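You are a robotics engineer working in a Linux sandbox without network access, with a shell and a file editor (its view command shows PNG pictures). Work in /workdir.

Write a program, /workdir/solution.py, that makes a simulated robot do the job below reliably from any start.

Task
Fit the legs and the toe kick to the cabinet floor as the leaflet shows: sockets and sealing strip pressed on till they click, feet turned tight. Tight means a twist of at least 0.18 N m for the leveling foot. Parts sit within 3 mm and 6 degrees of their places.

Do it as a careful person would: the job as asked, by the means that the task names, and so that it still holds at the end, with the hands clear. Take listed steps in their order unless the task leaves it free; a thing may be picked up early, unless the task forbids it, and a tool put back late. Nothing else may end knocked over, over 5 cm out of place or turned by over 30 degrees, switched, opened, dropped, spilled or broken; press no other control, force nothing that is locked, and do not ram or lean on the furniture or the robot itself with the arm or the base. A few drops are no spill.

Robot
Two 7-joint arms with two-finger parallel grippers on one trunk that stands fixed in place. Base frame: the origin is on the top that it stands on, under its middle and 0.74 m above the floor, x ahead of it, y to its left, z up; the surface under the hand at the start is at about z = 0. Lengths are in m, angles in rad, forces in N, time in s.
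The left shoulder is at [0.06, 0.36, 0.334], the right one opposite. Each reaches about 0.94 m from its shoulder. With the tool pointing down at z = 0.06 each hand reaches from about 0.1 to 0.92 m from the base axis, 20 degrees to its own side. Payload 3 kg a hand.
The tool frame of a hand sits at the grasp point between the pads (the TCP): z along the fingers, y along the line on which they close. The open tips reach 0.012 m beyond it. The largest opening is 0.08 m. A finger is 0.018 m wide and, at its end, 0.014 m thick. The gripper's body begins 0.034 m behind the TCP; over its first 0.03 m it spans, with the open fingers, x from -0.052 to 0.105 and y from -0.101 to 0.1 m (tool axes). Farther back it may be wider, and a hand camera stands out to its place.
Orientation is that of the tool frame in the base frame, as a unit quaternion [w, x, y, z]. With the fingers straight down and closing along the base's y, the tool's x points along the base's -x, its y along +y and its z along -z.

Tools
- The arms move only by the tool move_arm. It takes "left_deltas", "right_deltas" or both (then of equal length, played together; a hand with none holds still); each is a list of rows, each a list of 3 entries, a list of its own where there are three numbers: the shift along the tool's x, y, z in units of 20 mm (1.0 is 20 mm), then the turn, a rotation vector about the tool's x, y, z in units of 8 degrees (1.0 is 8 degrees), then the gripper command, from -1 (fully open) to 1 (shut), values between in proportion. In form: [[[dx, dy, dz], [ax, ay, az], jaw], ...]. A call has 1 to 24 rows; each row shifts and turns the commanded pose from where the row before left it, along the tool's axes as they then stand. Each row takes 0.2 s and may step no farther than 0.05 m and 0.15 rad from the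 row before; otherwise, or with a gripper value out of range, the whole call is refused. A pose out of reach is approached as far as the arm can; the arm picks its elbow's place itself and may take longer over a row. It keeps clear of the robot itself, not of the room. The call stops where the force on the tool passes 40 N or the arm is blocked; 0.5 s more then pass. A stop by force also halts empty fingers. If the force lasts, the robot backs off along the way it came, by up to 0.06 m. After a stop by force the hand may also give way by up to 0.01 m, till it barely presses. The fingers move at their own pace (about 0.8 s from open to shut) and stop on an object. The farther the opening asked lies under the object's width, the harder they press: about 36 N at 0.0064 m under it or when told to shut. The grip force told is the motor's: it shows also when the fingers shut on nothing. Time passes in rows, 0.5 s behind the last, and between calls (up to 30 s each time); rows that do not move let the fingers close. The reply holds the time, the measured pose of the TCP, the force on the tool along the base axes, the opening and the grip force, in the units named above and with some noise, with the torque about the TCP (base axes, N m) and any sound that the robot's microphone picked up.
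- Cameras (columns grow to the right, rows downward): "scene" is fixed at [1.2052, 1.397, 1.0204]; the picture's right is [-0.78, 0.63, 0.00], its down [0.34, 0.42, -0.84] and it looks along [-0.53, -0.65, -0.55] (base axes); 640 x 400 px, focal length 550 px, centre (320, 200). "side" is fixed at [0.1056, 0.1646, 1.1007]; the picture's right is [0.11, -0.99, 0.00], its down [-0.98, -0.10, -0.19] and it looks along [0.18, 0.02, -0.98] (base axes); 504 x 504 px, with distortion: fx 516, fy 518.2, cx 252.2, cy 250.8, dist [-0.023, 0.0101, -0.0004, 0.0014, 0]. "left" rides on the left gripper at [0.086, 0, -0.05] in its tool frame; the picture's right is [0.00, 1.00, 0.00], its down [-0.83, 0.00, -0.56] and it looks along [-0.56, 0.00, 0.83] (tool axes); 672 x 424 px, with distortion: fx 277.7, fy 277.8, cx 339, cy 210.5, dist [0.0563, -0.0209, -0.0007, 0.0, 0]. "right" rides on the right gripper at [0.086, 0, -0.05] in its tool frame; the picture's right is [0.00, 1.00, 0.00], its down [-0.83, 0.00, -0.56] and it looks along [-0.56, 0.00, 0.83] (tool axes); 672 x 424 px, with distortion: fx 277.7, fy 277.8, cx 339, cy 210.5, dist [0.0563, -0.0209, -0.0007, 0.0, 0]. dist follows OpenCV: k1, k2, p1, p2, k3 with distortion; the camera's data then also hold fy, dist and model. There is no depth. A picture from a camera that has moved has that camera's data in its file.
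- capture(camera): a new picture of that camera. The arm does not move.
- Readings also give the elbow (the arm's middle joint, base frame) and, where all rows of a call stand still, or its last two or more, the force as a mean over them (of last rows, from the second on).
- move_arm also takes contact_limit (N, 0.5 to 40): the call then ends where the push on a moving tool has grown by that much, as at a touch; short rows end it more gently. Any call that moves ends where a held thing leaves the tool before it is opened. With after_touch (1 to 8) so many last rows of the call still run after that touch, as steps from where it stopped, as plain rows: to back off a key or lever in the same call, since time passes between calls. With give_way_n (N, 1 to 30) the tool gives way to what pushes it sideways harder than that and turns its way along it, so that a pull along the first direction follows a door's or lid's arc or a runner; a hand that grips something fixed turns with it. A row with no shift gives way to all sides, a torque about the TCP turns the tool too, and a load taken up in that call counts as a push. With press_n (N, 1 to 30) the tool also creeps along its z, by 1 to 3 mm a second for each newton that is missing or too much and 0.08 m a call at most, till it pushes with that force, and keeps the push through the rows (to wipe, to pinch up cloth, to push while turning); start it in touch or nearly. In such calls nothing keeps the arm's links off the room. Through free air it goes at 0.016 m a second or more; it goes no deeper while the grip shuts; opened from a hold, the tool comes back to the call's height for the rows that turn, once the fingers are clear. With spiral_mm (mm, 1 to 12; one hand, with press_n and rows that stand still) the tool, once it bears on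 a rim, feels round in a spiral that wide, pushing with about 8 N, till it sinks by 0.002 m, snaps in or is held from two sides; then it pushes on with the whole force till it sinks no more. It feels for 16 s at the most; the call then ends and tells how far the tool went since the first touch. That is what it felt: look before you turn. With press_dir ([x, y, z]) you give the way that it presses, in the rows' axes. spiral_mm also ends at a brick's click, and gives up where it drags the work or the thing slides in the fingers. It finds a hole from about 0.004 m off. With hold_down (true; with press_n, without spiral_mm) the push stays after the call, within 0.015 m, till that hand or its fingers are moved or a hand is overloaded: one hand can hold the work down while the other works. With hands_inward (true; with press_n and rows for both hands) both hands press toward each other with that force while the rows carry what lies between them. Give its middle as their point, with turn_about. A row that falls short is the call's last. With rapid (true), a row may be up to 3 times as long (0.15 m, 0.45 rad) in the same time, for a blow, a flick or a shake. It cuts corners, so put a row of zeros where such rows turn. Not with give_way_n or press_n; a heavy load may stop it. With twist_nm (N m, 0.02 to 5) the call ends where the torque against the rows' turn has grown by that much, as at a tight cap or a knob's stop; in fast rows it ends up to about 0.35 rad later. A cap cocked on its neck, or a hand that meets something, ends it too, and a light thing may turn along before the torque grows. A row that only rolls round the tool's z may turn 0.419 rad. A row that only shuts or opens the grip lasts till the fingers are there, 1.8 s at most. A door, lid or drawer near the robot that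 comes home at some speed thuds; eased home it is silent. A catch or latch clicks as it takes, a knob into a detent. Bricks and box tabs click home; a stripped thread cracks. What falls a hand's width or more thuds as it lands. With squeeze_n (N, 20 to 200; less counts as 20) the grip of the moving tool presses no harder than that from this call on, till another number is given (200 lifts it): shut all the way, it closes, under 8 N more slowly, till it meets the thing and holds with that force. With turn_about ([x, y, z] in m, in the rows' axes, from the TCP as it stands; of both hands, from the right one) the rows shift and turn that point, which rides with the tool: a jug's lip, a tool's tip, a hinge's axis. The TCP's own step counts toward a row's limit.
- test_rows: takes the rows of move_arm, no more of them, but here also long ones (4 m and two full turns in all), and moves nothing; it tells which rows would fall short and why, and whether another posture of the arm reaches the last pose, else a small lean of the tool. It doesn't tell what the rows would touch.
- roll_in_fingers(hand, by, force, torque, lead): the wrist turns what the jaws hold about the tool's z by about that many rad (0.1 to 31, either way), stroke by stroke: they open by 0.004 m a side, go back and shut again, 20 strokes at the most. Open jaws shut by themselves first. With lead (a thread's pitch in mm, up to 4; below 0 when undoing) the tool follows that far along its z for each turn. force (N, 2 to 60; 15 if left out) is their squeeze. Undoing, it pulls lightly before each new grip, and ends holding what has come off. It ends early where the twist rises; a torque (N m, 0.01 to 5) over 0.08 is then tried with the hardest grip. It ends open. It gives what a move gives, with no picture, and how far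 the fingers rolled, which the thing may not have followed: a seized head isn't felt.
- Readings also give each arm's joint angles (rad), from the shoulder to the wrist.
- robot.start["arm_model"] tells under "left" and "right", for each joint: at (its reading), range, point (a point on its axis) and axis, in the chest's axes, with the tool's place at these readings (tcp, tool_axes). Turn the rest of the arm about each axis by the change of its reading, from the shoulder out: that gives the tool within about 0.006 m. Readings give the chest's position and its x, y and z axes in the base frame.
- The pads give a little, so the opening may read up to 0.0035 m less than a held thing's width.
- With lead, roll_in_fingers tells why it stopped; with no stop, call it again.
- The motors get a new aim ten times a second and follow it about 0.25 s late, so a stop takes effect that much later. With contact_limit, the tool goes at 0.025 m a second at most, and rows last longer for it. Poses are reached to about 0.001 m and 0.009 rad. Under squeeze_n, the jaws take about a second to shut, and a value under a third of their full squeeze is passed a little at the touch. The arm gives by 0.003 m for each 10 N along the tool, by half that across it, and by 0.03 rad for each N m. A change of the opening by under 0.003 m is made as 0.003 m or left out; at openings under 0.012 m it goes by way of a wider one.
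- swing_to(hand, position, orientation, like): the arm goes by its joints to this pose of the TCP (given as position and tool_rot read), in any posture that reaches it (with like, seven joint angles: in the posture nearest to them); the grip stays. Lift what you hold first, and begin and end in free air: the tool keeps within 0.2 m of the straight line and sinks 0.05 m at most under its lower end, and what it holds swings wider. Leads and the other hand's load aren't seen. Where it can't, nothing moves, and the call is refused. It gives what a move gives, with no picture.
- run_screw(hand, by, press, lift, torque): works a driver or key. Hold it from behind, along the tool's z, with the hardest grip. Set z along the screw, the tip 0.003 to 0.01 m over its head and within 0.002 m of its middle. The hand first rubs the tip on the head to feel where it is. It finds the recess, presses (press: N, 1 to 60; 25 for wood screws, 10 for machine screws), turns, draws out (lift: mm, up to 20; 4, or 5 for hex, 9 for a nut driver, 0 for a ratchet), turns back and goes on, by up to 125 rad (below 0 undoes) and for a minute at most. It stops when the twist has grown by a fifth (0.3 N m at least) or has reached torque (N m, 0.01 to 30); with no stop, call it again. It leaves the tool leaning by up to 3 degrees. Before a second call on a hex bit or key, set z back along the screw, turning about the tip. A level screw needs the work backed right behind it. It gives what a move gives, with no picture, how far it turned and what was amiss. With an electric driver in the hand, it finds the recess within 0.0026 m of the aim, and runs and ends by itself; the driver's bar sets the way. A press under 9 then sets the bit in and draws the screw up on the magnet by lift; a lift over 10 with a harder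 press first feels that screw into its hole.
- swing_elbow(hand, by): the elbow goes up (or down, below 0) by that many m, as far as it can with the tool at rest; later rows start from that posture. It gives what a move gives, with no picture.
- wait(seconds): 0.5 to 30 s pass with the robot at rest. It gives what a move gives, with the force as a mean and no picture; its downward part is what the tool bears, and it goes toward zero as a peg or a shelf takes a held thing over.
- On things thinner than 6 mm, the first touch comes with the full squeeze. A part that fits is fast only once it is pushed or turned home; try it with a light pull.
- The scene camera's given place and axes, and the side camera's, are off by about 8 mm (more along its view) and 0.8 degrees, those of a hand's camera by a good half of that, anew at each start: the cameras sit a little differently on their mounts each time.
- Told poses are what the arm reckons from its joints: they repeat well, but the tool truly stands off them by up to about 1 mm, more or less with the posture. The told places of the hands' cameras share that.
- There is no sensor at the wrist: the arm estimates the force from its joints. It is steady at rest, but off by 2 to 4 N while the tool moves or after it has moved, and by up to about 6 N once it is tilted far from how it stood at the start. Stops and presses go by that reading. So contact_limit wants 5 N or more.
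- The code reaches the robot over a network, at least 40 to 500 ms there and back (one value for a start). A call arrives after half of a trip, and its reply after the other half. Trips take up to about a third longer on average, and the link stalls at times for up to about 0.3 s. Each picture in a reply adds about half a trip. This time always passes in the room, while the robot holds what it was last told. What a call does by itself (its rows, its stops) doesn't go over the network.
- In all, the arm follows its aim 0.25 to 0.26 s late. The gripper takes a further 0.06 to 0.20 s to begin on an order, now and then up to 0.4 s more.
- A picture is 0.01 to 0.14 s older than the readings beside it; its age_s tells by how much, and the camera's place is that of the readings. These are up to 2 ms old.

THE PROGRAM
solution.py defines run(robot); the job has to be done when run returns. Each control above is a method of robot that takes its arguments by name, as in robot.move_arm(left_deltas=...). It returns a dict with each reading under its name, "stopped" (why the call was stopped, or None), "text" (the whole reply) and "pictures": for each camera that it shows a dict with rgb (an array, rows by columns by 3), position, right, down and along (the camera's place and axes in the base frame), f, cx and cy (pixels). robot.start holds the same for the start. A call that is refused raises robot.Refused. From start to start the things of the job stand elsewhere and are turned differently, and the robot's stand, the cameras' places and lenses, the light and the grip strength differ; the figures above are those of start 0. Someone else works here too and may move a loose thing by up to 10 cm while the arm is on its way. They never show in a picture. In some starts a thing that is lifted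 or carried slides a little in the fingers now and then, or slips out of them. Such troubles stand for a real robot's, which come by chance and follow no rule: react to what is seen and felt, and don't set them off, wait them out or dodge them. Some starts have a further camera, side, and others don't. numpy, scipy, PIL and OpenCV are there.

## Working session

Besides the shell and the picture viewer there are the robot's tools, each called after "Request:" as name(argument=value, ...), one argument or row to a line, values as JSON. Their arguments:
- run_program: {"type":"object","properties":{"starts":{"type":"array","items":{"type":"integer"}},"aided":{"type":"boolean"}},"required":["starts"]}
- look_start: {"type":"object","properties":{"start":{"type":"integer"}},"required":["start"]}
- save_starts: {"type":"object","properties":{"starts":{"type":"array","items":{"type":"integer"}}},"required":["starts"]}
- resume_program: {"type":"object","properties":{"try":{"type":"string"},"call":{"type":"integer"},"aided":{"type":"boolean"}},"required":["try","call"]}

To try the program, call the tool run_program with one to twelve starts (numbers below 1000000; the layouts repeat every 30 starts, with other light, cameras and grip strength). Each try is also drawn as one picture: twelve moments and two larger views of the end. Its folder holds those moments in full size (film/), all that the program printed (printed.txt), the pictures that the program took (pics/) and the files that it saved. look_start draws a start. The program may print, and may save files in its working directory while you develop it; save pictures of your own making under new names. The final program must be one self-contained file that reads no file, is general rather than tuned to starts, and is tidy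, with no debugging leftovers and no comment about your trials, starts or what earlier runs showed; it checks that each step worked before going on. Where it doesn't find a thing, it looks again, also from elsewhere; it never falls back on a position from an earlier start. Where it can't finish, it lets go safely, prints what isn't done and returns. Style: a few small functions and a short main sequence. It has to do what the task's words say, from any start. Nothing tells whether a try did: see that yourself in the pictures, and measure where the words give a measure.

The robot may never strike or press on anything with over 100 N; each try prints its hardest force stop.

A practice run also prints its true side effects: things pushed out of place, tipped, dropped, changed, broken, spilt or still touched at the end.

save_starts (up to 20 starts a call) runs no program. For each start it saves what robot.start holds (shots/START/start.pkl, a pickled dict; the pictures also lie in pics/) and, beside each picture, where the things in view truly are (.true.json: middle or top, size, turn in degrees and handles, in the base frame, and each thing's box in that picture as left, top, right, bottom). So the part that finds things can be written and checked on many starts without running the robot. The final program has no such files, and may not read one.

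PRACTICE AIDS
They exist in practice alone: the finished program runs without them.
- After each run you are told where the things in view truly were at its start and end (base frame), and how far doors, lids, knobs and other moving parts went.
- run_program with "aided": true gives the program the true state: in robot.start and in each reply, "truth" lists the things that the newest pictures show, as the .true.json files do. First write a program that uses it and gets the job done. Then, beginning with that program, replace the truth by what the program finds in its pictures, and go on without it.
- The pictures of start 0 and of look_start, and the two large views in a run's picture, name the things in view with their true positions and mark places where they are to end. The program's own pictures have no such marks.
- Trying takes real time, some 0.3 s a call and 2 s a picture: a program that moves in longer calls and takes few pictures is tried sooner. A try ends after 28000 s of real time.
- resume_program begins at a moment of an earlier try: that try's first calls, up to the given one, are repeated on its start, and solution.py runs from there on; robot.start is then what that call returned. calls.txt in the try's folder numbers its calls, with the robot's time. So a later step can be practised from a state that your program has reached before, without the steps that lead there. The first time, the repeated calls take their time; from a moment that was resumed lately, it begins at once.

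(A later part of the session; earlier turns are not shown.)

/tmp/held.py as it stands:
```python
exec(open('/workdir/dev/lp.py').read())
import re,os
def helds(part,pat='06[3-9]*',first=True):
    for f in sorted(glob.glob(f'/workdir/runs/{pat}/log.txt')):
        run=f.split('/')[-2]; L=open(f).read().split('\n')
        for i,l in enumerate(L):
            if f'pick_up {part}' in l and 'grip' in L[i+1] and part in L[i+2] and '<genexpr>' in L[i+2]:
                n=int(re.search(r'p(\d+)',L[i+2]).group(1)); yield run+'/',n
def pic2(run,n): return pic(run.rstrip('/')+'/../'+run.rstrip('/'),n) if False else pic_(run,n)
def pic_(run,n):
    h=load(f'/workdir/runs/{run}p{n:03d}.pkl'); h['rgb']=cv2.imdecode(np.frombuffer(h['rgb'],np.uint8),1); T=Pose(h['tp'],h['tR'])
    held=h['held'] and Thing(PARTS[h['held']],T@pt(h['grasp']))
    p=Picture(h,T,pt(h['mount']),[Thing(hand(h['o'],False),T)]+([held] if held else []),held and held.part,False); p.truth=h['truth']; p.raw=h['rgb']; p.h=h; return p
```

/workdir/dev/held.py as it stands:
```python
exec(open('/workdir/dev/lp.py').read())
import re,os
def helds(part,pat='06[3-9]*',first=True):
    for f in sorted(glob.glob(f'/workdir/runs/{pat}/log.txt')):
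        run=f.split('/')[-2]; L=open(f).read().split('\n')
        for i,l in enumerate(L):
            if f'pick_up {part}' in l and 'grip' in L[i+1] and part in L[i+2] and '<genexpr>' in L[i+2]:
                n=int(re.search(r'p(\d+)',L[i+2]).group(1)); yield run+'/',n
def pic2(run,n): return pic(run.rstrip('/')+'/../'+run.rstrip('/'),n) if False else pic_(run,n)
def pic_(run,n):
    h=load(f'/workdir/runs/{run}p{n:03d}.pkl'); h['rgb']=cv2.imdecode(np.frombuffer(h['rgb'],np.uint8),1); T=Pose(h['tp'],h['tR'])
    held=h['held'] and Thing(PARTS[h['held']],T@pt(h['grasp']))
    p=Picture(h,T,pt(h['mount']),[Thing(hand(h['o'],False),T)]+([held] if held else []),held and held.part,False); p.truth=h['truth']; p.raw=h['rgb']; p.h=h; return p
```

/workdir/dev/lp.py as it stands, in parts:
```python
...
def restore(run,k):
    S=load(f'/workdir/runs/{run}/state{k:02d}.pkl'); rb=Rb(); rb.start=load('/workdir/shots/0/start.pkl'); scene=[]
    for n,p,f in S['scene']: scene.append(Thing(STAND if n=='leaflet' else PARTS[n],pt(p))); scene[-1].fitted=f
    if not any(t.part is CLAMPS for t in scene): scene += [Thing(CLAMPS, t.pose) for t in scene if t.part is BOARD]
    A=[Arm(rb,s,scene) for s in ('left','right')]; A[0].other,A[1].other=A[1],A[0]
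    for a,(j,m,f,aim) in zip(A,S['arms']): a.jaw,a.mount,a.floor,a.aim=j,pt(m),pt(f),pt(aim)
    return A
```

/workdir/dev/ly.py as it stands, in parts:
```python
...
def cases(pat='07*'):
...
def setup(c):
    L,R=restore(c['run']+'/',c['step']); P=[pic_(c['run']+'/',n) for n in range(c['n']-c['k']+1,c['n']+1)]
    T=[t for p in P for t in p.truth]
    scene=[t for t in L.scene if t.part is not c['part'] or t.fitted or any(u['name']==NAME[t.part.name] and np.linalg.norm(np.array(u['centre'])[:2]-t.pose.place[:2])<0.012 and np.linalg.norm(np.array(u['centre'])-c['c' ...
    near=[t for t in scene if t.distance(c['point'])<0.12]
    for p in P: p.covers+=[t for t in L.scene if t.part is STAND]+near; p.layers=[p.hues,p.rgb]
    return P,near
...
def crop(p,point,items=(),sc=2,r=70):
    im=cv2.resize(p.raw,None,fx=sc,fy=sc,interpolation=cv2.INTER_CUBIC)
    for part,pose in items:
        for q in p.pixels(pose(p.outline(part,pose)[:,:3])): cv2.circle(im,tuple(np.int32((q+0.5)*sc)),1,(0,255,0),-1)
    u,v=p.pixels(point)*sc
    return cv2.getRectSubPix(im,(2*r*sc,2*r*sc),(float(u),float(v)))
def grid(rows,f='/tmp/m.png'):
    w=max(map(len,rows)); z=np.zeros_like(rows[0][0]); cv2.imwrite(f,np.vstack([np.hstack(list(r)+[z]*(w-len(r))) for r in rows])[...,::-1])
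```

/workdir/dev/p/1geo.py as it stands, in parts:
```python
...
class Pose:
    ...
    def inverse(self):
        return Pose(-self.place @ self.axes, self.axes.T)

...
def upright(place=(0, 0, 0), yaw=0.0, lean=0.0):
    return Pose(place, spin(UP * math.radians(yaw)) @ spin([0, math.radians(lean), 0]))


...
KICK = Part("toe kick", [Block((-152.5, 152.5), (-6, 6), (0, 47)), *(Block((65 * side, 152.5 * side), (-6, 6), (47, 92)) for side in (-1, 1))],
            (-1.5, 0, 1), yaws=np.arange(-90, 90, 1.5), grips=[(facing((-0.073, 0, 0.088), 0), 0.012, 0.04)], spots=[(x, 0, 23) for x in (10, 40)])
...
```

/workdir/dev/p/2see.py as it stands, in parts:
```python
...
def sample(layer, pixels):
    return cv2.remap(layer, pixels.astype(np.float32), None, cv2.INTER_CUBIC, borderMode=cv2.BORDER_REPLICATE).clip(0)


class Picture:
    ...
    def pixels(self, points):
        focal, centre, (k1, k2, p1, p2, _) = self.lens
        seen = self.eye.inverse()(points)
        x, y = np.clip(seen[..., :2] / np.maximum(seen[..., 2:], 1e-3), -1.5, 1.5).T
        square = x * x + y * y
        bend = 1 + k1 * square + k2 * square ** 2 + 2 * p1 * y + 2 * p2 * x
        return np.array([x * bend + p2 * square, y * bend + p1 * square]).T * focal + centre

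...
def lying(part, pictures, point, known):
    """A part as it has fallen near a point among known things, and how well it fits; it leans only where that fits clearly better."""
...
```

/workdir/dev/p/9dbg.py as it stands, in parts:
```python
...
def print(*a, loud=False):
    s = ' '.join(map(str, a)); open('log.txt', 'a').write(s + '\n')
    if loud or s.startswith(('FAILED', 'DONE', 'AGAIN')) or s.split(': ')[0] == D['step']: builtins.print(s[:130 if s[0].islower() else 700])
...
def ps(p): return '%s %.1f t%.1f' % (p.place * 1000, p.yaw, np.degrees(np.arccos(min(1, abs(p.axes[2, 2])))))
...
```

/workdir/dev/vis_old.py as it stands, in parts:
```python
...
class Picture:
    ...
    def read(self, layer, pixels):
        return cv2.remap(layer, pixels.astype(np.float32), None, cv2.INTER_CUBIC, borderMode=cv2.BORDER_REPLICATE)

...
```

```bash
cd /workdir; for s in 9 11 12 15 33 18; do echo "=== $s"; awk '/^DROP/{f=1} f' runs/076_start$s/log.txt | grep -v "^    {" | cut -c1-190 | head -34; done
```

```text
=== 9
DROP sealing strip [481.1   1.1 154.5] 131.0 t0.4 [ 5.9 27.9  0. ] real 2576
    grip 0.0 28.5
fit_strip: dropped
   p70 strays [[226.0, 336.0], [434.0, 332.0], [486.0, -56.0], [410.0, -16.0]]
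    REFUSED swing_to it found no way there; nothing moved
    #771 move_arm ['right hand out of reach, approached as far as the arm can: row 18 (row 18: the arm would meet the other arm; short by 0.008 m and 0.087 rad)']
    REFUSED swing_to it found no way there; nothing moved
    #773 move_arm ['right hand out of reach, approached as far as the arm can: row 3 (row 3: the arm would meet the other arm; short by 0.014 m and 0.052 rad)']
   p72 lying sealing strip 2 views at [226. 336.  25.] 0.38 [191.3 336.8  13.1] axis [-9.7  0.4 -2.6] tilt 105 
fit_strip: no sealing strip lies where it can be taken
   p78 strays [[226.0, 336.0], [482.0, -56.0], [434.0, 332.0], [418.0, -20.0]]
    REFUSED swing_to it found no way there; nothing moved
    #794 move_arm ['right hand out of reach, approached as far as the arm can: row 18 (row 18: the arm would meet the other arm; short by 0.008 m and 0.087 rad)']
    REFUSED swing_to it found no way there; nothing moved
    #796 move_arm ['right hand out of reach, approached as far as the arm can: row 3 (row 3: the arm would meet the other arm; short by 0.013 m and 0.052 rad)']
   p80 lying sealing strip 2 views at [226. 336.  25.] 0.35 [177.3 354.5   6.7] axis [10.  -0.1 -0. ] tilt 90 
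   p86 lying sealing strip 6 views at [482. -56.  25.] 0.86 [462.1 -40.9  25.3] axis [-2.4 -4.6  8.6] tilt 31 
    sealing strip [462.1 -40.9  25.3] -29.2 t31.2 
   hand_over cpu 345
   pick FALLEN [557.4 -98.1  31.4] 150.9 t33.0 w 0.017 ease 1.03 to -29 ease -0.24
   p87 take sealing strip 0.85 d [ 1.2 -0.2  0. ] [-0.   0.2  0.3] -> [463.3 -41.   25.3] -28.8 t31.2 
    grip 16.6 37.1
   pick  [422.9  95.2 331. ] 0.1 t0.0 w 0.017 ease 1.05 to 90 ease 1.04
    REFUSED swing_to it found no way there; nothing moved
    #835 move_arm ['right hand out of reach, approached as far as the arm can: row 16 (row 16: the arm would meet the other arm; short by 0.022 m and 0.0 rad)']
fit_strip: the right arm stopped: out of reach
    #836 move_arm ['right hand out of reach, approached as far as the arm can: row 2 (row 2: the arm would meet the other arm; short by 0.01 m and 0.0 rad)']
    REFUSED swing_to it found no way there; nothing moved
    #839 move_arm ['left hand out of reach, approached as far as the arm can: row 3 (row 3: the arm would meet the other arm; short by 0.019 m and 0.052 rad)']
fit_strip: the left arm stopped: out of reach
    #840 move_arm ['right hand out of reach, approached as far as the arm can: row 1 (row 1: the arm would meet the other arm; short by 0.007 m and 0.0 rad)']
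    REFUSED swing_to it found no way there; nothing moved
    #843 move_arm ['left hand out of reach, approached as far as the arm can: row 1 (row 1: the arm would meet the other arm; short by 0.009 m and 0.035 rad)']
fit_strip: the left arm stopped: out of reach
=== 11
DROP sealing strip [486.1  45.  167.2] 121.7 t0.1 [ 4.8 23.2  0. ] real 2529
    grip 0.0 22.7
fit_strip: dropped
   p75 strays [[526.0, 4.0], [226.0, 336.0], [522.0, 112.0], [434.0, 332.0]]
   p80 lying sealing strip 5 views at [526.   4.  25.] 0.94 [526.1  78.3   5.1] axis [ 0.  0. 10.] tilt 0 
    sealing strip [526.1  78.3   5.1] -88.8 t0.0 
   drag cpu 303
fit_strip: the sealing strip lies where it cannot be taken
   drag cpu 305
fit_strip: the sealing strip lies where it cannot be taken
   drag cpu 307
fit_strip: the sealing strip lies where it cannot be taken
   drag cpu 309
fit_strip: the sealing strip lies where it cannot be taken
   drag cpu 311
fit_strip: the sealing strip lies where it cannot be taken
   drag cpu 313
fit_strip: the sealing strip lies where it cannot be taken
   drag cpu 315
fit_strip: the sealing strip lies where it cannot be taken
FAILED 30 fit_strip
[-269.7  830.7  260.1] 125.0 t0.2 0.0238 [-2.115, 0.159, -0.068, 2.059, 0.01, 0.925, -0.009]
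[ 300.3 -450.2  349.6] -0.0 t0.1 0.0796 [-0.354, -1.011, -0.005, 2.833, -0.003, 1.319, -0.356]
=== 12
DROP sealing strip [485.3  48.7 214.1] 59.3 t0.1 [ 4.7 22.6  0. ] real 2984
    #847 move_arm ['heard: thud']
    grip 0.0 25.2
fit_strip: dropped
    sealing strip [509.5  46.8  12. ] -82.3 t0.0 
   drag cpu 330
fit_strip: the sealing strip lies where it cannot be taken
   drag cpu 342
fit_strip: the sealing strip lies where it cannot be taken
   drag cpu 354
fit_strip: the sealing strip lies where it cannot be taken
   drag cpu 366
fit_strip: the sealing strip lies where it cannot be taken
   drag cpu 379
fit_strip: the sealing strip lies where it cannot be taken
   drag cpu 391
fit_strip: the sealing strip lies where it cannot be taken
   drag cpu 405
fit_strip: the sealing strip lies where it cannot be taken
FAILED 30 fit_strip
[-270.1  829.8  259.6] 125.2 t0.1 0.0242 [-2.117, 0.157, -0.066, 2.063, 0.01, 0.925, -0.005]
[ 300.  -450.4  349.9] 0.0 t0.3 0.0797 [-0.354, -1.014, -0.005, 2.833, -0.002, 1.319, -0.358]
=== 15
DROP grille [491.4 267.6 200.8] -59.7 t0.0 [ -9.5 -27.6   0. ] real 2473
    grip 0.0 24.6
fit_grille: dropped
   p67 strays [[538.0, 64.0], [230.0, 76.0], [434.0, 68.0], [342.0, -152.0]]
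   p73 lying grille 6 views at [538.  64.  25.] 0.84 [511.1  84.8   9.1] axis [9.9 1.1 0. ] tilt 90 TRUE [0.537, 0.087, 0.009] y96.0 t90 z[0.0, 0.017]
    grille [511.1  84.8   9.1] -128.8 t90.0 TRUE [0.537, 0.087, 0.009] y96.0 t90 z[0.0, 0.017]
   drag cpu 269
fit_grille: the grille lies where it cannot be taken
   drag cpu 271
fit_grille: the grille lies where it cannot be taken
   drag cpu 273
fit_grille: the grille lies where it cannot be taken
   drag cpu 275
fit_grille: the grille lies where it cannot be taken
   drag cpu 277
fit_grille: the grille lies where it cannot be taken
   drag cpu 280
fit_grille: the grille lies where it cannot be taken
   drag cpu 282
fit_grille: the grille lies where it cannot be taken
FAILED 28 fit_grille
[-270.3  829.8  259.8] 125.0 t0.1 0.0801 [-2.103, 0.157, -0.084, 2.063, 0.014, 0.923, -0.012]
[ 300.  -449.8  350.3] -0.1 t0.3 0.0801 [-0.353, -1.014, -0.002, 2.831, -0.007, 1.323, -0.351]
=== 33
DROP grille [506.2 287.7 263.2] -61.3 t0.1 [ -7.9 -23.7   0. ] real 2623
    #724 move_arm ['heard: thud, thud']
    grip 0.0 23.1
fit_grille: dropped
   p67 strays [[502.0, 220.0], [510.0, 136.0], [434.0, 68.0], [234.0, 68.0]]
   p73 lying grille 6 views at [502. 220.  25.] 0.57 [532.4 195.    4.1] axis [-8.7 -0.3  5. ] tilt 60 TRUE [0.511, 0.193, 0.016] y92.0 t115 z[-0.003, 0.036]
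    grille [532.4 195.    4.1] -88.1 t60.0 TRUE [0.511, 0.193, 0.016] y92.0 t115 z[-0.003, 0.036]
   drag cpu 282
fit_grille: the grille lies where it cannot be taken
   drag cpu 284
fit_grille: the grille lies where it cannot be taken
   drag cpu 287
fit_grille: the grille lies where it cannot be taken
   drag cpu 289
fit_grille: the grille lies where it cannot be taken
   drag cpu 292
fit_grille: the grille lies where it cannot be taken
   drag cpu 294
fit_grille: the grille lies where it cannot be taken
   drag cpu 296
fit_grille: the grille lies where it cannot be taken
FAILED 28 fit_grille
[-270.3  829.1  260.1] 125.2 t0.3 0.0799 [-2.101, 0.155, -0.086, 2.065, 0.021, 0.923, -0.016]
[ 299.5 -449.9  349.7] 0.1 t0.3 0.0797 [-0.353, -1.016, -0.003, 2.834, -0.005, 1.319, -0.356]
=== 18
DROP grille [520.3 315.  161.6] -62.4 t0.2 [ -6.9 -24.4   0. ] real 2401
    #717 move_arm ['heard: thud']
    grip 0.0 30.1
fit_grille: dropped
   p67 strays [[230.0, 76.0], [550.0, 336.0], [550.0, 264.0], [434.0, 68.0]]
    REFUSED swing_to it found no way there; nothing moved
    #738 move_arm ["left hand out of reach, approached as far as the arm can: row 7 (row 7: the arm would meet the robot's body; short by 0.003 m and 0.0 rad)"]
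    REFUSED swing_to it found no way there; nothing moved
   p71 lying grille 4 views at [230.  76.  25.] 0.26 [224.3 -27.9   9.3] axis [-0.2 10.   0. ] tilt 90 TRUE [0.548, 0.305, 0.025] y-89.0 t0 z[0.0, 0.051]
fit_grille: no grille lies where it can be taken
   p78 strays [[230.0, 76.0], [550.0, 336.0], [434.0, 68.0], [134.0, 432.0]]
    REFUSED swing_to it found no way there; nothing moved
    #769 move_arm ["left hand out of reach, approached as far as the arm can: row 7 (row 7: the arm would meet the robot's body; short by 0.003 m and 0.0 rad)"]
    REFUSED swing_to it found no way there; nothing moved
   p82 lying grille 4 views at [230.  76.  25.] 0.26 [223.  -25.8   7.1] axis [-0.3 10.   0. ] tilt 90 TRUE [0.548, 0.305, 0.025] y-89.0 t0 z[0.0, 0.051]
   p88 lying grille 6 views at [550. 336.  25.] 0.65 [547.9 304.6  -2.1] axis [ 0.  0. 10.] tilt 0 TRUE [0.548, 0.305, 0.025] y-89.0 t0 z[0.0, 0.051]
    grille [547.9 304.6  -2.1] 90.8 t0.0 TRUE [0.548, 0.305, 0.025] y-89.0 t0 z[0.0, 0.051]
   drag cpu 341
    sink 1.8 off [ 0.5 -0.1  1.8] f [-0.8 -0.4  4.3]
    REFUSED swing_to it found no way there; nothing moved
   p94 lying grille 6 views at [522.9 261.3  23.4] 0.68 [524.6 262.5  -2.6] axis [ 0.  0. 10.] tilt 0 TRUE [0.525, 0.263, 0.025] y-89.0 t0 z[0.0, 0.051]
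   pick FALLEN [524.6 262.5  41.4] 130.4 t0.0 w 0.017 ease 0.31 to -90 ease 1.04
   p95 take grille 0.68 d [0.3 0.6 0. ] [0.  0.  0.3] -> [524.9 263.1  -2.6] -89.3 t0.0 TRUE [0.525, 0.263, 0.025] y-89.0 t0 z[0.0, 0.051]
    grip 19.8 36.9
fit_grille: the fingers did not close on the grille
    grille [533.7 264.8   0. ] -57.4 t0.0 TRUE [0.534, 0.264, 0.025] y-57.0 t0 z[0.0, 0.051]
   drag cpu 394
    sink -0.4 off [ 0.6  0.4 -0.4] f [-1.   0.1  4.6]
   p105 lying grille 6 views at [520.7 313.1  25.5] 0.57 [521.8 307.6  -0.6] axis [ 0.  0. 10.] tilt 0 TRUE [0.522, 0.307, 0.025] y-62.0 t0 z[0.0, 0.051]
   drag cpu 434
    sink 0.5 off [-0.2  0.3  0.5] f [-2.1  0.6  5.3]
   p111 lying grille 6 views at [514.  336.6  24.9] 0.60 [516.1 335.7  -0.6] axis [ 0.  0. 10.] tilt 0 TRUE [0.516, 0.335, 0.025] y-62.0 t0 z[0.0, 0.051]
   drag cpu 500
    sink 0.3 off [0.2 0.  0.3] f [-1.2 -0.5  5.7]
```

```bash
cd /workdir/dev; cat ly.py; cat ed.py; cat /tmp/l2.py
```

```text
exec(open('/workdir/dev/held.py').read())
def cases(pat='07*'):
    for f in sorted(glob.glob(f'/workdir/runs/{pat}/log.txt')):
        run=f.split('/')[-2]; step=0
        for l in open(f):
            if l.startswith('STEP'): step=int(l.split()[1])
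            m=re.match(r'\s+p(\d+) lying (\w+) (\d+) views at \[(.*?)\] (\S+) .*TRUE (\[.*?\]) y(\S+) t(\d+)',l)
            if m:
                pt_=np.array(m[4].split(),float)/1000; c=np.array(eval(m[6]))
                yield dict(run=run,step=step,n=int(m[1]),part=PARTS[m[2]],k=int(m[3]),point=pt_,c=c,yaw=float(m[7]),tilt=int(m[8]),there=np.linalg.norm((c-pt_)[:2])<0.05)
def setup(c):
    L,R=restore(c['run']+'/',c['step']); P=[pic_(c['run']+'/',n) for n in range(c['n']-c['k']+1,c['n']+1)]
    T=[t for p in P for t in p.truth]
    scene=[t for t in L.scene if t.part is not c['part'] or t.fitted or any(u['name']==NAME[t.part.name] and np.linalg.norm(np.array(u['centre'])[:2]-t.pose.place[:2])<0.012 and np.linalg.norm(np.array(u['centre'])-c['c'])>0.002 for u in T)]
    near=[t for t in scene if t.distance(c['point'])<0.12]
    for p in P: p.covers+=[t for t in L.scene if t.part is STAND]+near; p.layers=[p.hues,p.rgb]
    return P,near
NAME={'socket':'leg socket','tube':'leg tube','clip':'toe kick clip','foot':'leveling foot','toe kick':'toe kick','grille':'vent grille','sealing strip':'sealing strip'}
def centre(part,pose): return pose((part.points.min(0)+part.points.max(0))/2)
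def crop(p,point,items=(),sc=2,r=70):
    im=cv2.resize(p.raw,None,fx=sc,fy=sc,interpolation=cv2.INTER_CUBIC)
    for part,pose in items:
        for q in p.pixels(pose(p.outline(part,pose)[:,:3])): cv2.circle(im,tuple(np.int32((q+0.5)*sc)),1,(0,255,0),-1)
    u,v=p.pixels(point)*sc
    return cv2.getRectSubPix(im,(2*r*sc,2*r*sc),(float(u),float(v)))
def grid(rows,f='/tmp/m.png'):
    w=max(map(len,rows)); z=np.zeros_like(rows[0][0]); cv2.imwrite(f,np.vstack([np.hstack(list(r)+[z]*(w-len(r))) for r in rows])[...,::-1])
import glob
def sub(a,b,n=1):
    hit=0
    for f in glob.glob('/workdir/dev/p/*.py'):
        s=open(f).read(); c=s.count(a)
        if c: open(f,'w').write(s.replace(a,b)); hit+=c
    if hit!=n and n: print('!! %d matches:'%hit,a[:80])
def func(name,text,indent=''):
    import re
    for f in glob.glob('/workdir/dev/p/[1-8]*.py'):
        s=open(f).read(); m=re.search(r'^%sdef %s\(.*?(?=^\n+%s(?:\S)|^\n+\S|\Z)'%(indent,name,indent),s,re.S|re.M)
        if m: open(f,'w').write(s[:m.start()]+text.strip('\n')+'\n'+s[m.end():]); return
    print('!! no',name)
exec(open('/workdir/dev/ly.py').read())
from multiprocessing import Pool
def go(i):
    c=C[i]
    P,near=setup(c); t=time.time(); th,sh=lying(c['part'],P,c['point'],near); return th.pose,sh,time.time()-t
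C=list(cases())
with Pool(2) as pool: Rr=pool.map(go,range(len(C)))
rows=[]
for c,(pose,sh,t) in zip(C,Rr):
    print(c['run'],c['n'],c['part'].name,c['k'],'there' if c['there'] else '-----','%.2f'%sh,'tilt %.0f/%d'%(pose.tilt,c['tilt']),'err %.1f'%(1000*np.linalg.norm(centre(c['part'],pose)-c['c'])),'%.0fs'%t)
    if c["part"] is TUBE and 45<c["tilt"]<135 or sh<0.6 and c["there"]: rows.append([crop(p,c["c"],[(c["part"],pose)],1,70) for p in setup(c)[0]])
```

```bash
cd /workdir; for s in 7 2 0 8; do echo "=== $s"; awk '/^DROP/{f=1} f' runs/076_start$s/log.txt | grep -E "DROP|lying|strays|hand_over|drag|^fit_|take toe" | cut -c1-200 | head -12; done; cd dev; sed -i 's/lying (\\w+) (\\d+) views/lying ([a-z ]+) (\\d+) views/' ly.py
cat > /tmp/a.py <<'E'
exec(open('/workdir/dev/ly.py').read())
rows=[]
for c in cases('076*'):
    if c['part'] is KICK and np.linalg.norm((c['c']-c['point'])[:2])<0.16 and len(rows)<6:
        print(c['run'],c['n'],c['c'],c['yaw'],c['tilt'])
        P,near=setup(c); rows.append([crop(p,c['c'],(),1,130) for p in P])
grid(rows)
E
python3 /tmp/a.py
```

```text
=== 7
DROP toe kick [438.8   2.9 149.7] 36.2 t0.7 [ 6.4 11.1  0. ] real 2335
fit_kick: dropped
   p62 strays [[362.0, -52.0], [434.0, -12.0], [506.0, 112.0], [230.0, 332.0]]
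   p68 lying toe kick 6 views at [362. -52.  25.] 0.87 [474.4  -2.5  32.8] axis [-7.5  6.6  0. ] tilt 90 TRUE [0.44, 0.028, 0.029] y-131.0 t90 z[0.017, 0.041]
   hand_over cpu 281
   p69 take toe kick 0.92 d [-0.8 -0.3  0. ] [0. 0. 0.] -> [473.6  -2.8  32.8] -58.6 t89.8 TRUE [0.44, 0.028, 0.029] y-131.0 t90 z[0.017, 0.041]
   p70 take toe kick 0.84 d [-1.5  0.   0. ] [0.  0.  0.1] -> [421.4  94.7 238. ] 0.0 t0.0 TRUE [0.422, 0.091, 0.284] y0.0 t0 z[0.237, 0.33]
=== 2
DROP toe kick [409.5 -79.2 152.6] 16.6 t0.5 [ 9.  15.5  0. ] real 2423
fit_kick: dropped
   p76 strays [[446.0, -132.0], [406.0, -140.0], [310.0, -152.0], [582.0, -144.0]]
   p82 lying toe kick 6 views at [ 446. -132.   25.] 0.84 [ 432.1 -112.9    9.3] axis [ 1.9 -9.1  3.7] tilt 68 TRUE [0.44, -0.154, 0.031] y-168.0 t68 z[0.0, 0.062]
   drag cpu 320
   p88 lying toe kick 6 views at [ 490.6 -154.8   26.5] 0.85 [ 457.9 -106.    11.3] axis [ 1.7 -9.3  3.2] tilt 71 TRUE [0.466, -0.148, 0.03] y-169.0 t71 z[0.0, 0.061]
   drag cpu 366
   p94 lying toe kick 6 views at [ 515.8 -148.8   26.2] 0.80 [ 486.6 -101.8   21.8] axis [ 1.9 -9.8  0.6] tilt 87 TRUE [0.495, -0.147, 0.029] y-169.0 t87 z[0.015, 0.044]
   hand_over cpu 418
   p95 take toe kick 0.87 d [ 1.6 -0.1  0. ] [ 0.  -0.3 -0. ] -> [ 488.2 -101.8   21.8] 0.5 t86.5 TRUE [0.495, -0.147, 0.029] y-169.0 t87 z[0.015, 0.044]
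   p96 take toe kick 0.87 d [-2.2  0.5  0. ] [ 0.   0.  -0.4] -> [420.7  95.2 238. ] -0.5 t0.0 TRUE [0.422, 0.099, 0.284] y179.0 t0 z[0.238, 0.331]
=== 0
DROP toe kick [466. 156. 154.] 77.2 t0.1 [5.6 9.6 0. ] real 2478
fit_kick: dropped
   p62 strays [[510.0, 80.0], [514.0, 112.0], [510.0, -20.0], [510.0, 232.0]]
   p68 lying toe kick 6 views at [510.  80.  25.] 0.33 [490.7 109.6  20.9] axis [8.7 0.1 5. ] tilt 60 TRUE [0.534, 0.108, 0.037] y-91.0 t69 z[0.0, 0.073]
fit_kick: no toe kick lies where it can be taken
   p74 strays [[514.0, -20.0], [514.0, 108.0], [514.0, 80.0], [510.0, 236.0]]
   p80 lying toe kick 6 views at [514. -20.  25.] 0.43 [492.6 109.2  19.9] axis [ 8.7 -0.   5. ] tilt 60 TRUE [0.534, 0.108, 0.037] y-91.0 t69 z[0.0, 0.073]
   p85 lying toe kick 5 views at [514. 108.  25.] 0.38 [492.3 107.3  19.3] axis [ 8.7 -0.   5. ] tilt 60 TRUE [0.534, 0.108, 0.037] y-91.0 t69 z[0.0, 0.073]
fit_kick: no toe kick lies where it can be taken
   p91 strays [[514.0, -20.0], [514.0, 64.0], [514.0, 88.0], [510.0, 232.0]]
   p97 lying toe kick 6 views at [514. -20.  25.] 0.37 [492.7 109.6  19.1] axis [ 8.7 -0.   5. ] tilt 60 TRUE [0.534, 0.108, 0.037] y-91.0 t69 z[0.0, 0.073]
   p103 lying toe kick 6 views at [514.  64.  25.] 0.39 [492.3 108.5  19.6] axis [ 8.7 -0.   5. ] tilt 60 TRUE [0.534, 0.108, 0.037] y-91.0 t69 z[0.0, 0.073]
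=== 8
DROP toe kick [444.2  16.9 152.1] 40.0 t0.5 [10.8 18.6  0. ] real 2267
fit_kick: dropped
   p62 strays [[478.0, -80.0], [494.0, 136.0], [502.0, 160.0], [230.0, 332.0]]
   p68 lying toe kick 6 views at [478. -80.  25.] 0.49 [ 371.5 -212.5   19. ] axis [-0.  -5.2  8.5] tilt 31 TRUE [0.492, 0.039, 0.028] y-99.0 t76 z[-0.008, 0.063]
fit_kick: no toe kick lies where it can be taken
   p74 strays [[478.0, -72.0], [510.0, -12.0], [498.0, 136.0], [50.0, -280.0]]
   p80 lying toe kick 6 views at [478. -72.  25.] 0.41 [ 375.4 -211.5   19.5] axis [-0.  -5.7  8.2] tilt 35 TRUE [0.492, 0.039, 0.028] y-99.0 t76 z[-0.008, 0.063]
   p86 lying toe kick 6 views at [510. -12.  25.] 0.44 [ 397.7 -222.2   17. ] axis [-0.   8.8  4.7] tilt 62 TRUE [0.492, 0.039, 0.028] y-99.0 t76 z[-0.008, 0.063]
fit_kick: no toe kick lies where it can be taken
   p92 strays [[478.0, -76.0], [510.0, -4.0], [50.0, -272.0], [502.0, 164.0]]
   p98 lying toe kick 6 views at [478. -76.  25.] 0.44 [ 375.2 -211.4   19.3] axis [ 0.  -5.7  8.2] tilt 35 TRUE [0.492, 0.039, 0.028] y-99.0 t76 z[-0.008, 0.063]
   p104 lying toe kick 6 views at [510.  -4.  25.] 0.35 [536.5  30.6  20.6] axis [-8.5  1.6  5. ] tilt 60 TRUE [0.492, 0.039, 0.028] y-99.0 t76 z[-0.008, 0.063]
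076_start0 68 [0.53 0.11 0.04] -91.0 69
076_start0 80 [0.53 0.11 0.04] -91.0 69
076_start0 85 [0.53 0.11 0.04] -91.0 69
076_start0 97 [0.53 0.11 0.04] -91.0 69
076_start0 103 [0.53 0.11 0.04] -91.0 69
076_start2 82 [ 0.44 -0.15  0.03] -168.0 68
```

View /tmp/m.png

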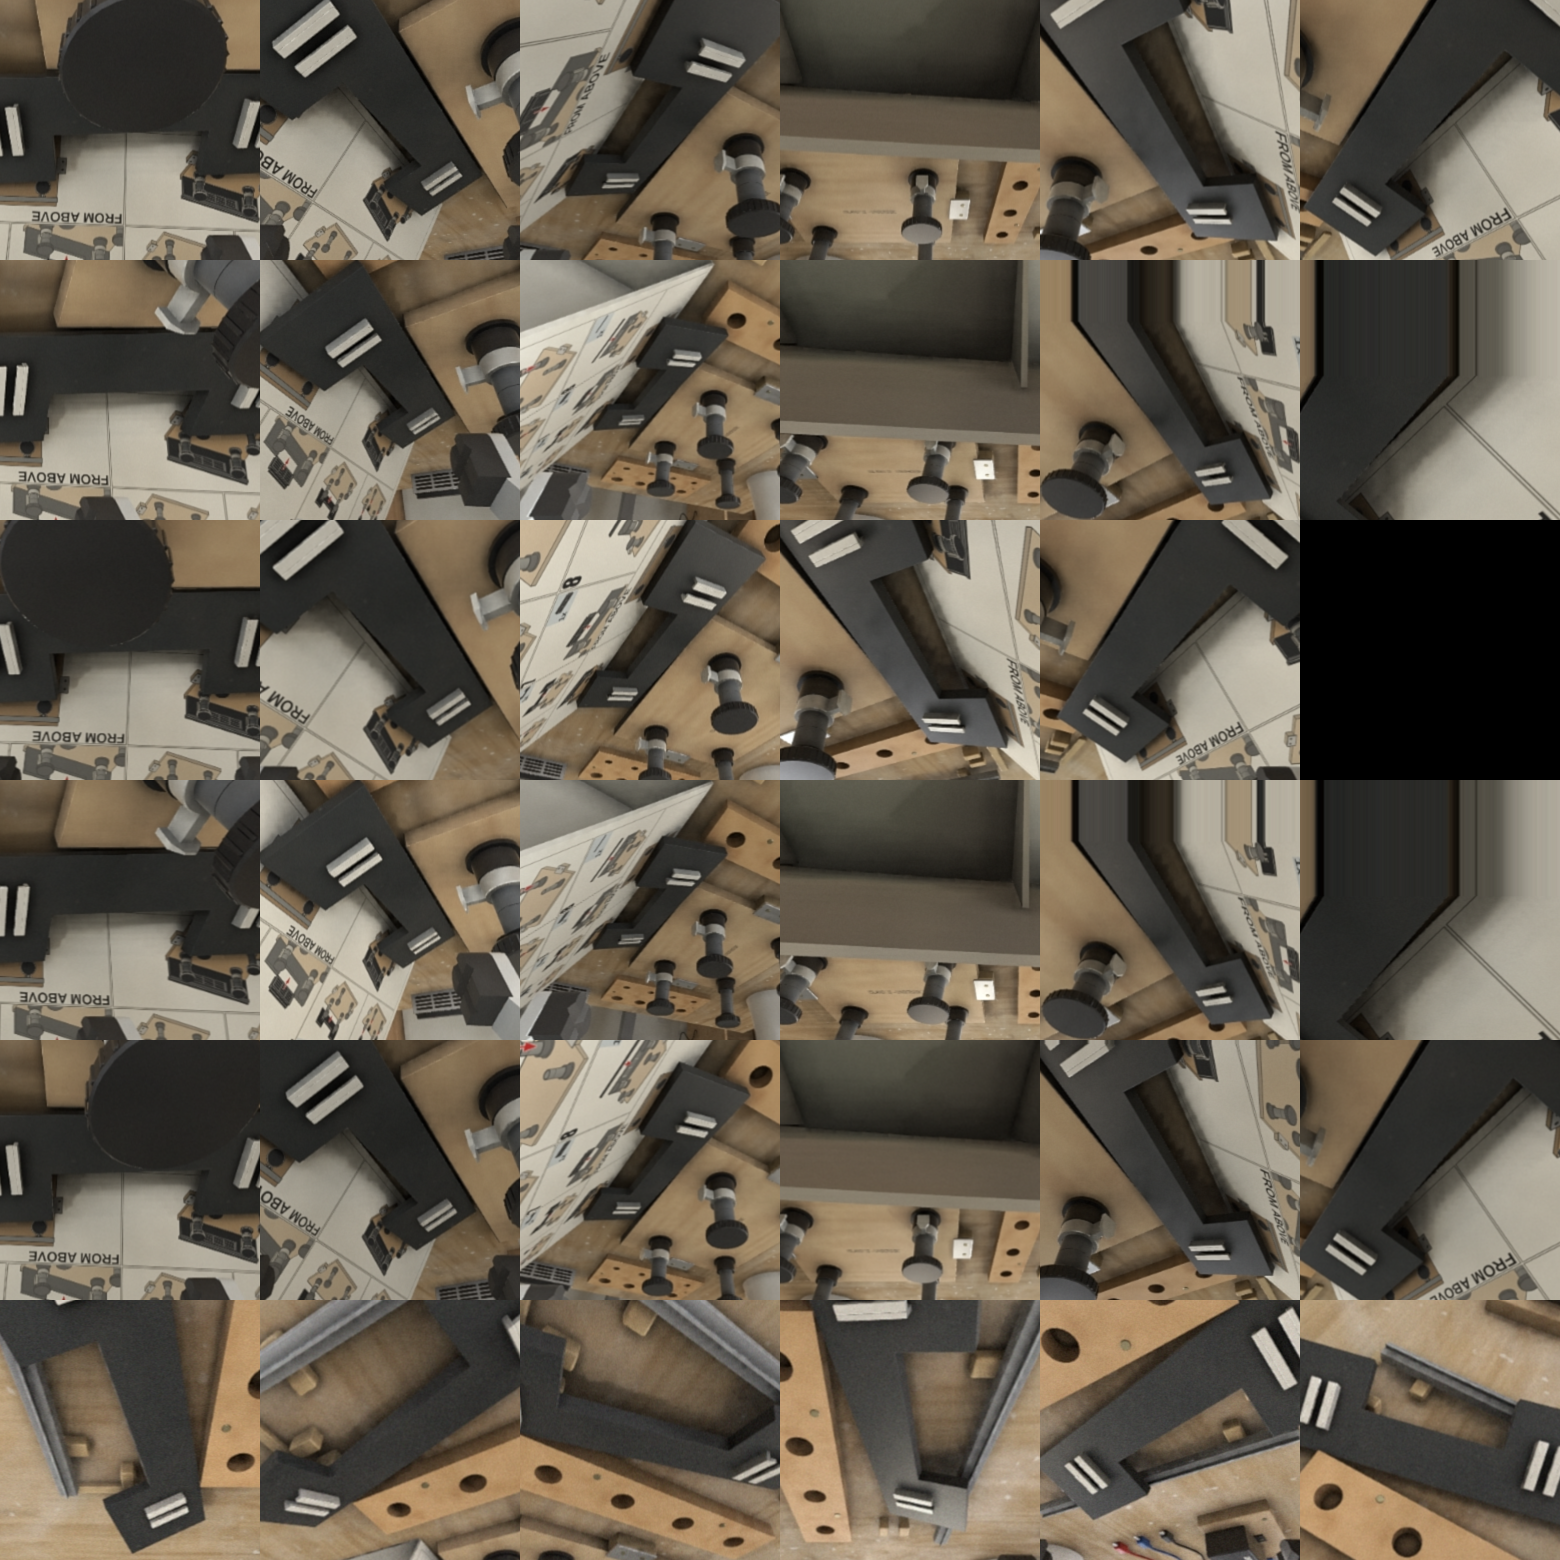

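```bash
cd /workdir/dev; cat > /tmp/a.py <<'E'
exec(open('/workdir/dev/ly.py').read())
face = np.array([(x * side, 6, z) for x in range(80, 120, 2) for side in (-1, 1) for z in range(30, 65, 5)]) / 1000
def show(kick,pictures):
    for pose in (kick,kick@upright(yaw=180)):
        sh=[sample(p.rgb,p.pixels(pose(face))[None]).mean(2) for p in pictures if pose.inverse()(p.eye.place)[1]>0.025]
        print('  ',np.array([s.std()/s.mean() for s in sh]),end='')
    print()
for run,n,k,place,axis,yaw in (('076_start7',68,6,None,None,None),('076_start2',94,6,0,0,0)):
    c=[c for c in cases(run) if c['n']==n][0]; P,near=setup(c); th,sh=lying(KICK,P,c['point'],near); print(run,sh,ps(th.pose),th.pose.axes[:,1]); show(th.pose,P)
for s in (0,2,7,8,9,11,12,14,15,18,33,44):
    L,R=restore(f'076_start{s}/',2); k=[t for t in L.scene if t.part is KICK][0]
    show(k.pose,[pic_(f'076_start{s}/',n) for n in (8,9,10)])
E
python3 /tmp/a.py
```

```text
076_start7 0.8682428914765753 [474.36  -2.48  32.84] -58.6 t89.8 [0.01 0.01 1.  ]
   [0.42 0.08 0.05 0.23 0.31 0.08]   []
076_start2 0.8037209329649011 [ 486.62 -101.77   21.8 ] 0.7 t86.5 [-0.    0.06  1.  ]
   [0.65 0.62 0.67 0.62 0.56 0.58]   []
   [0.38 0.33]   [0.07]
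   [0.39 0.28]   [0.06]
   [0.4  0.32]   [0.06]
   [0.47 0.38]   [0.09]
   [0.42 0.3 ]   [0.06]
   [0.51 0.34]   [0.07]
   [0.43 0.3 ]   [0.05]
   [0.56 0.41]   [0.07]
   [0.52 0.38]   [0.08]
   [0.46 0.32]   [0.06]
   [0.47 0.42]   [0.06]
   [0.52 0.4 ]   [0.07]
```

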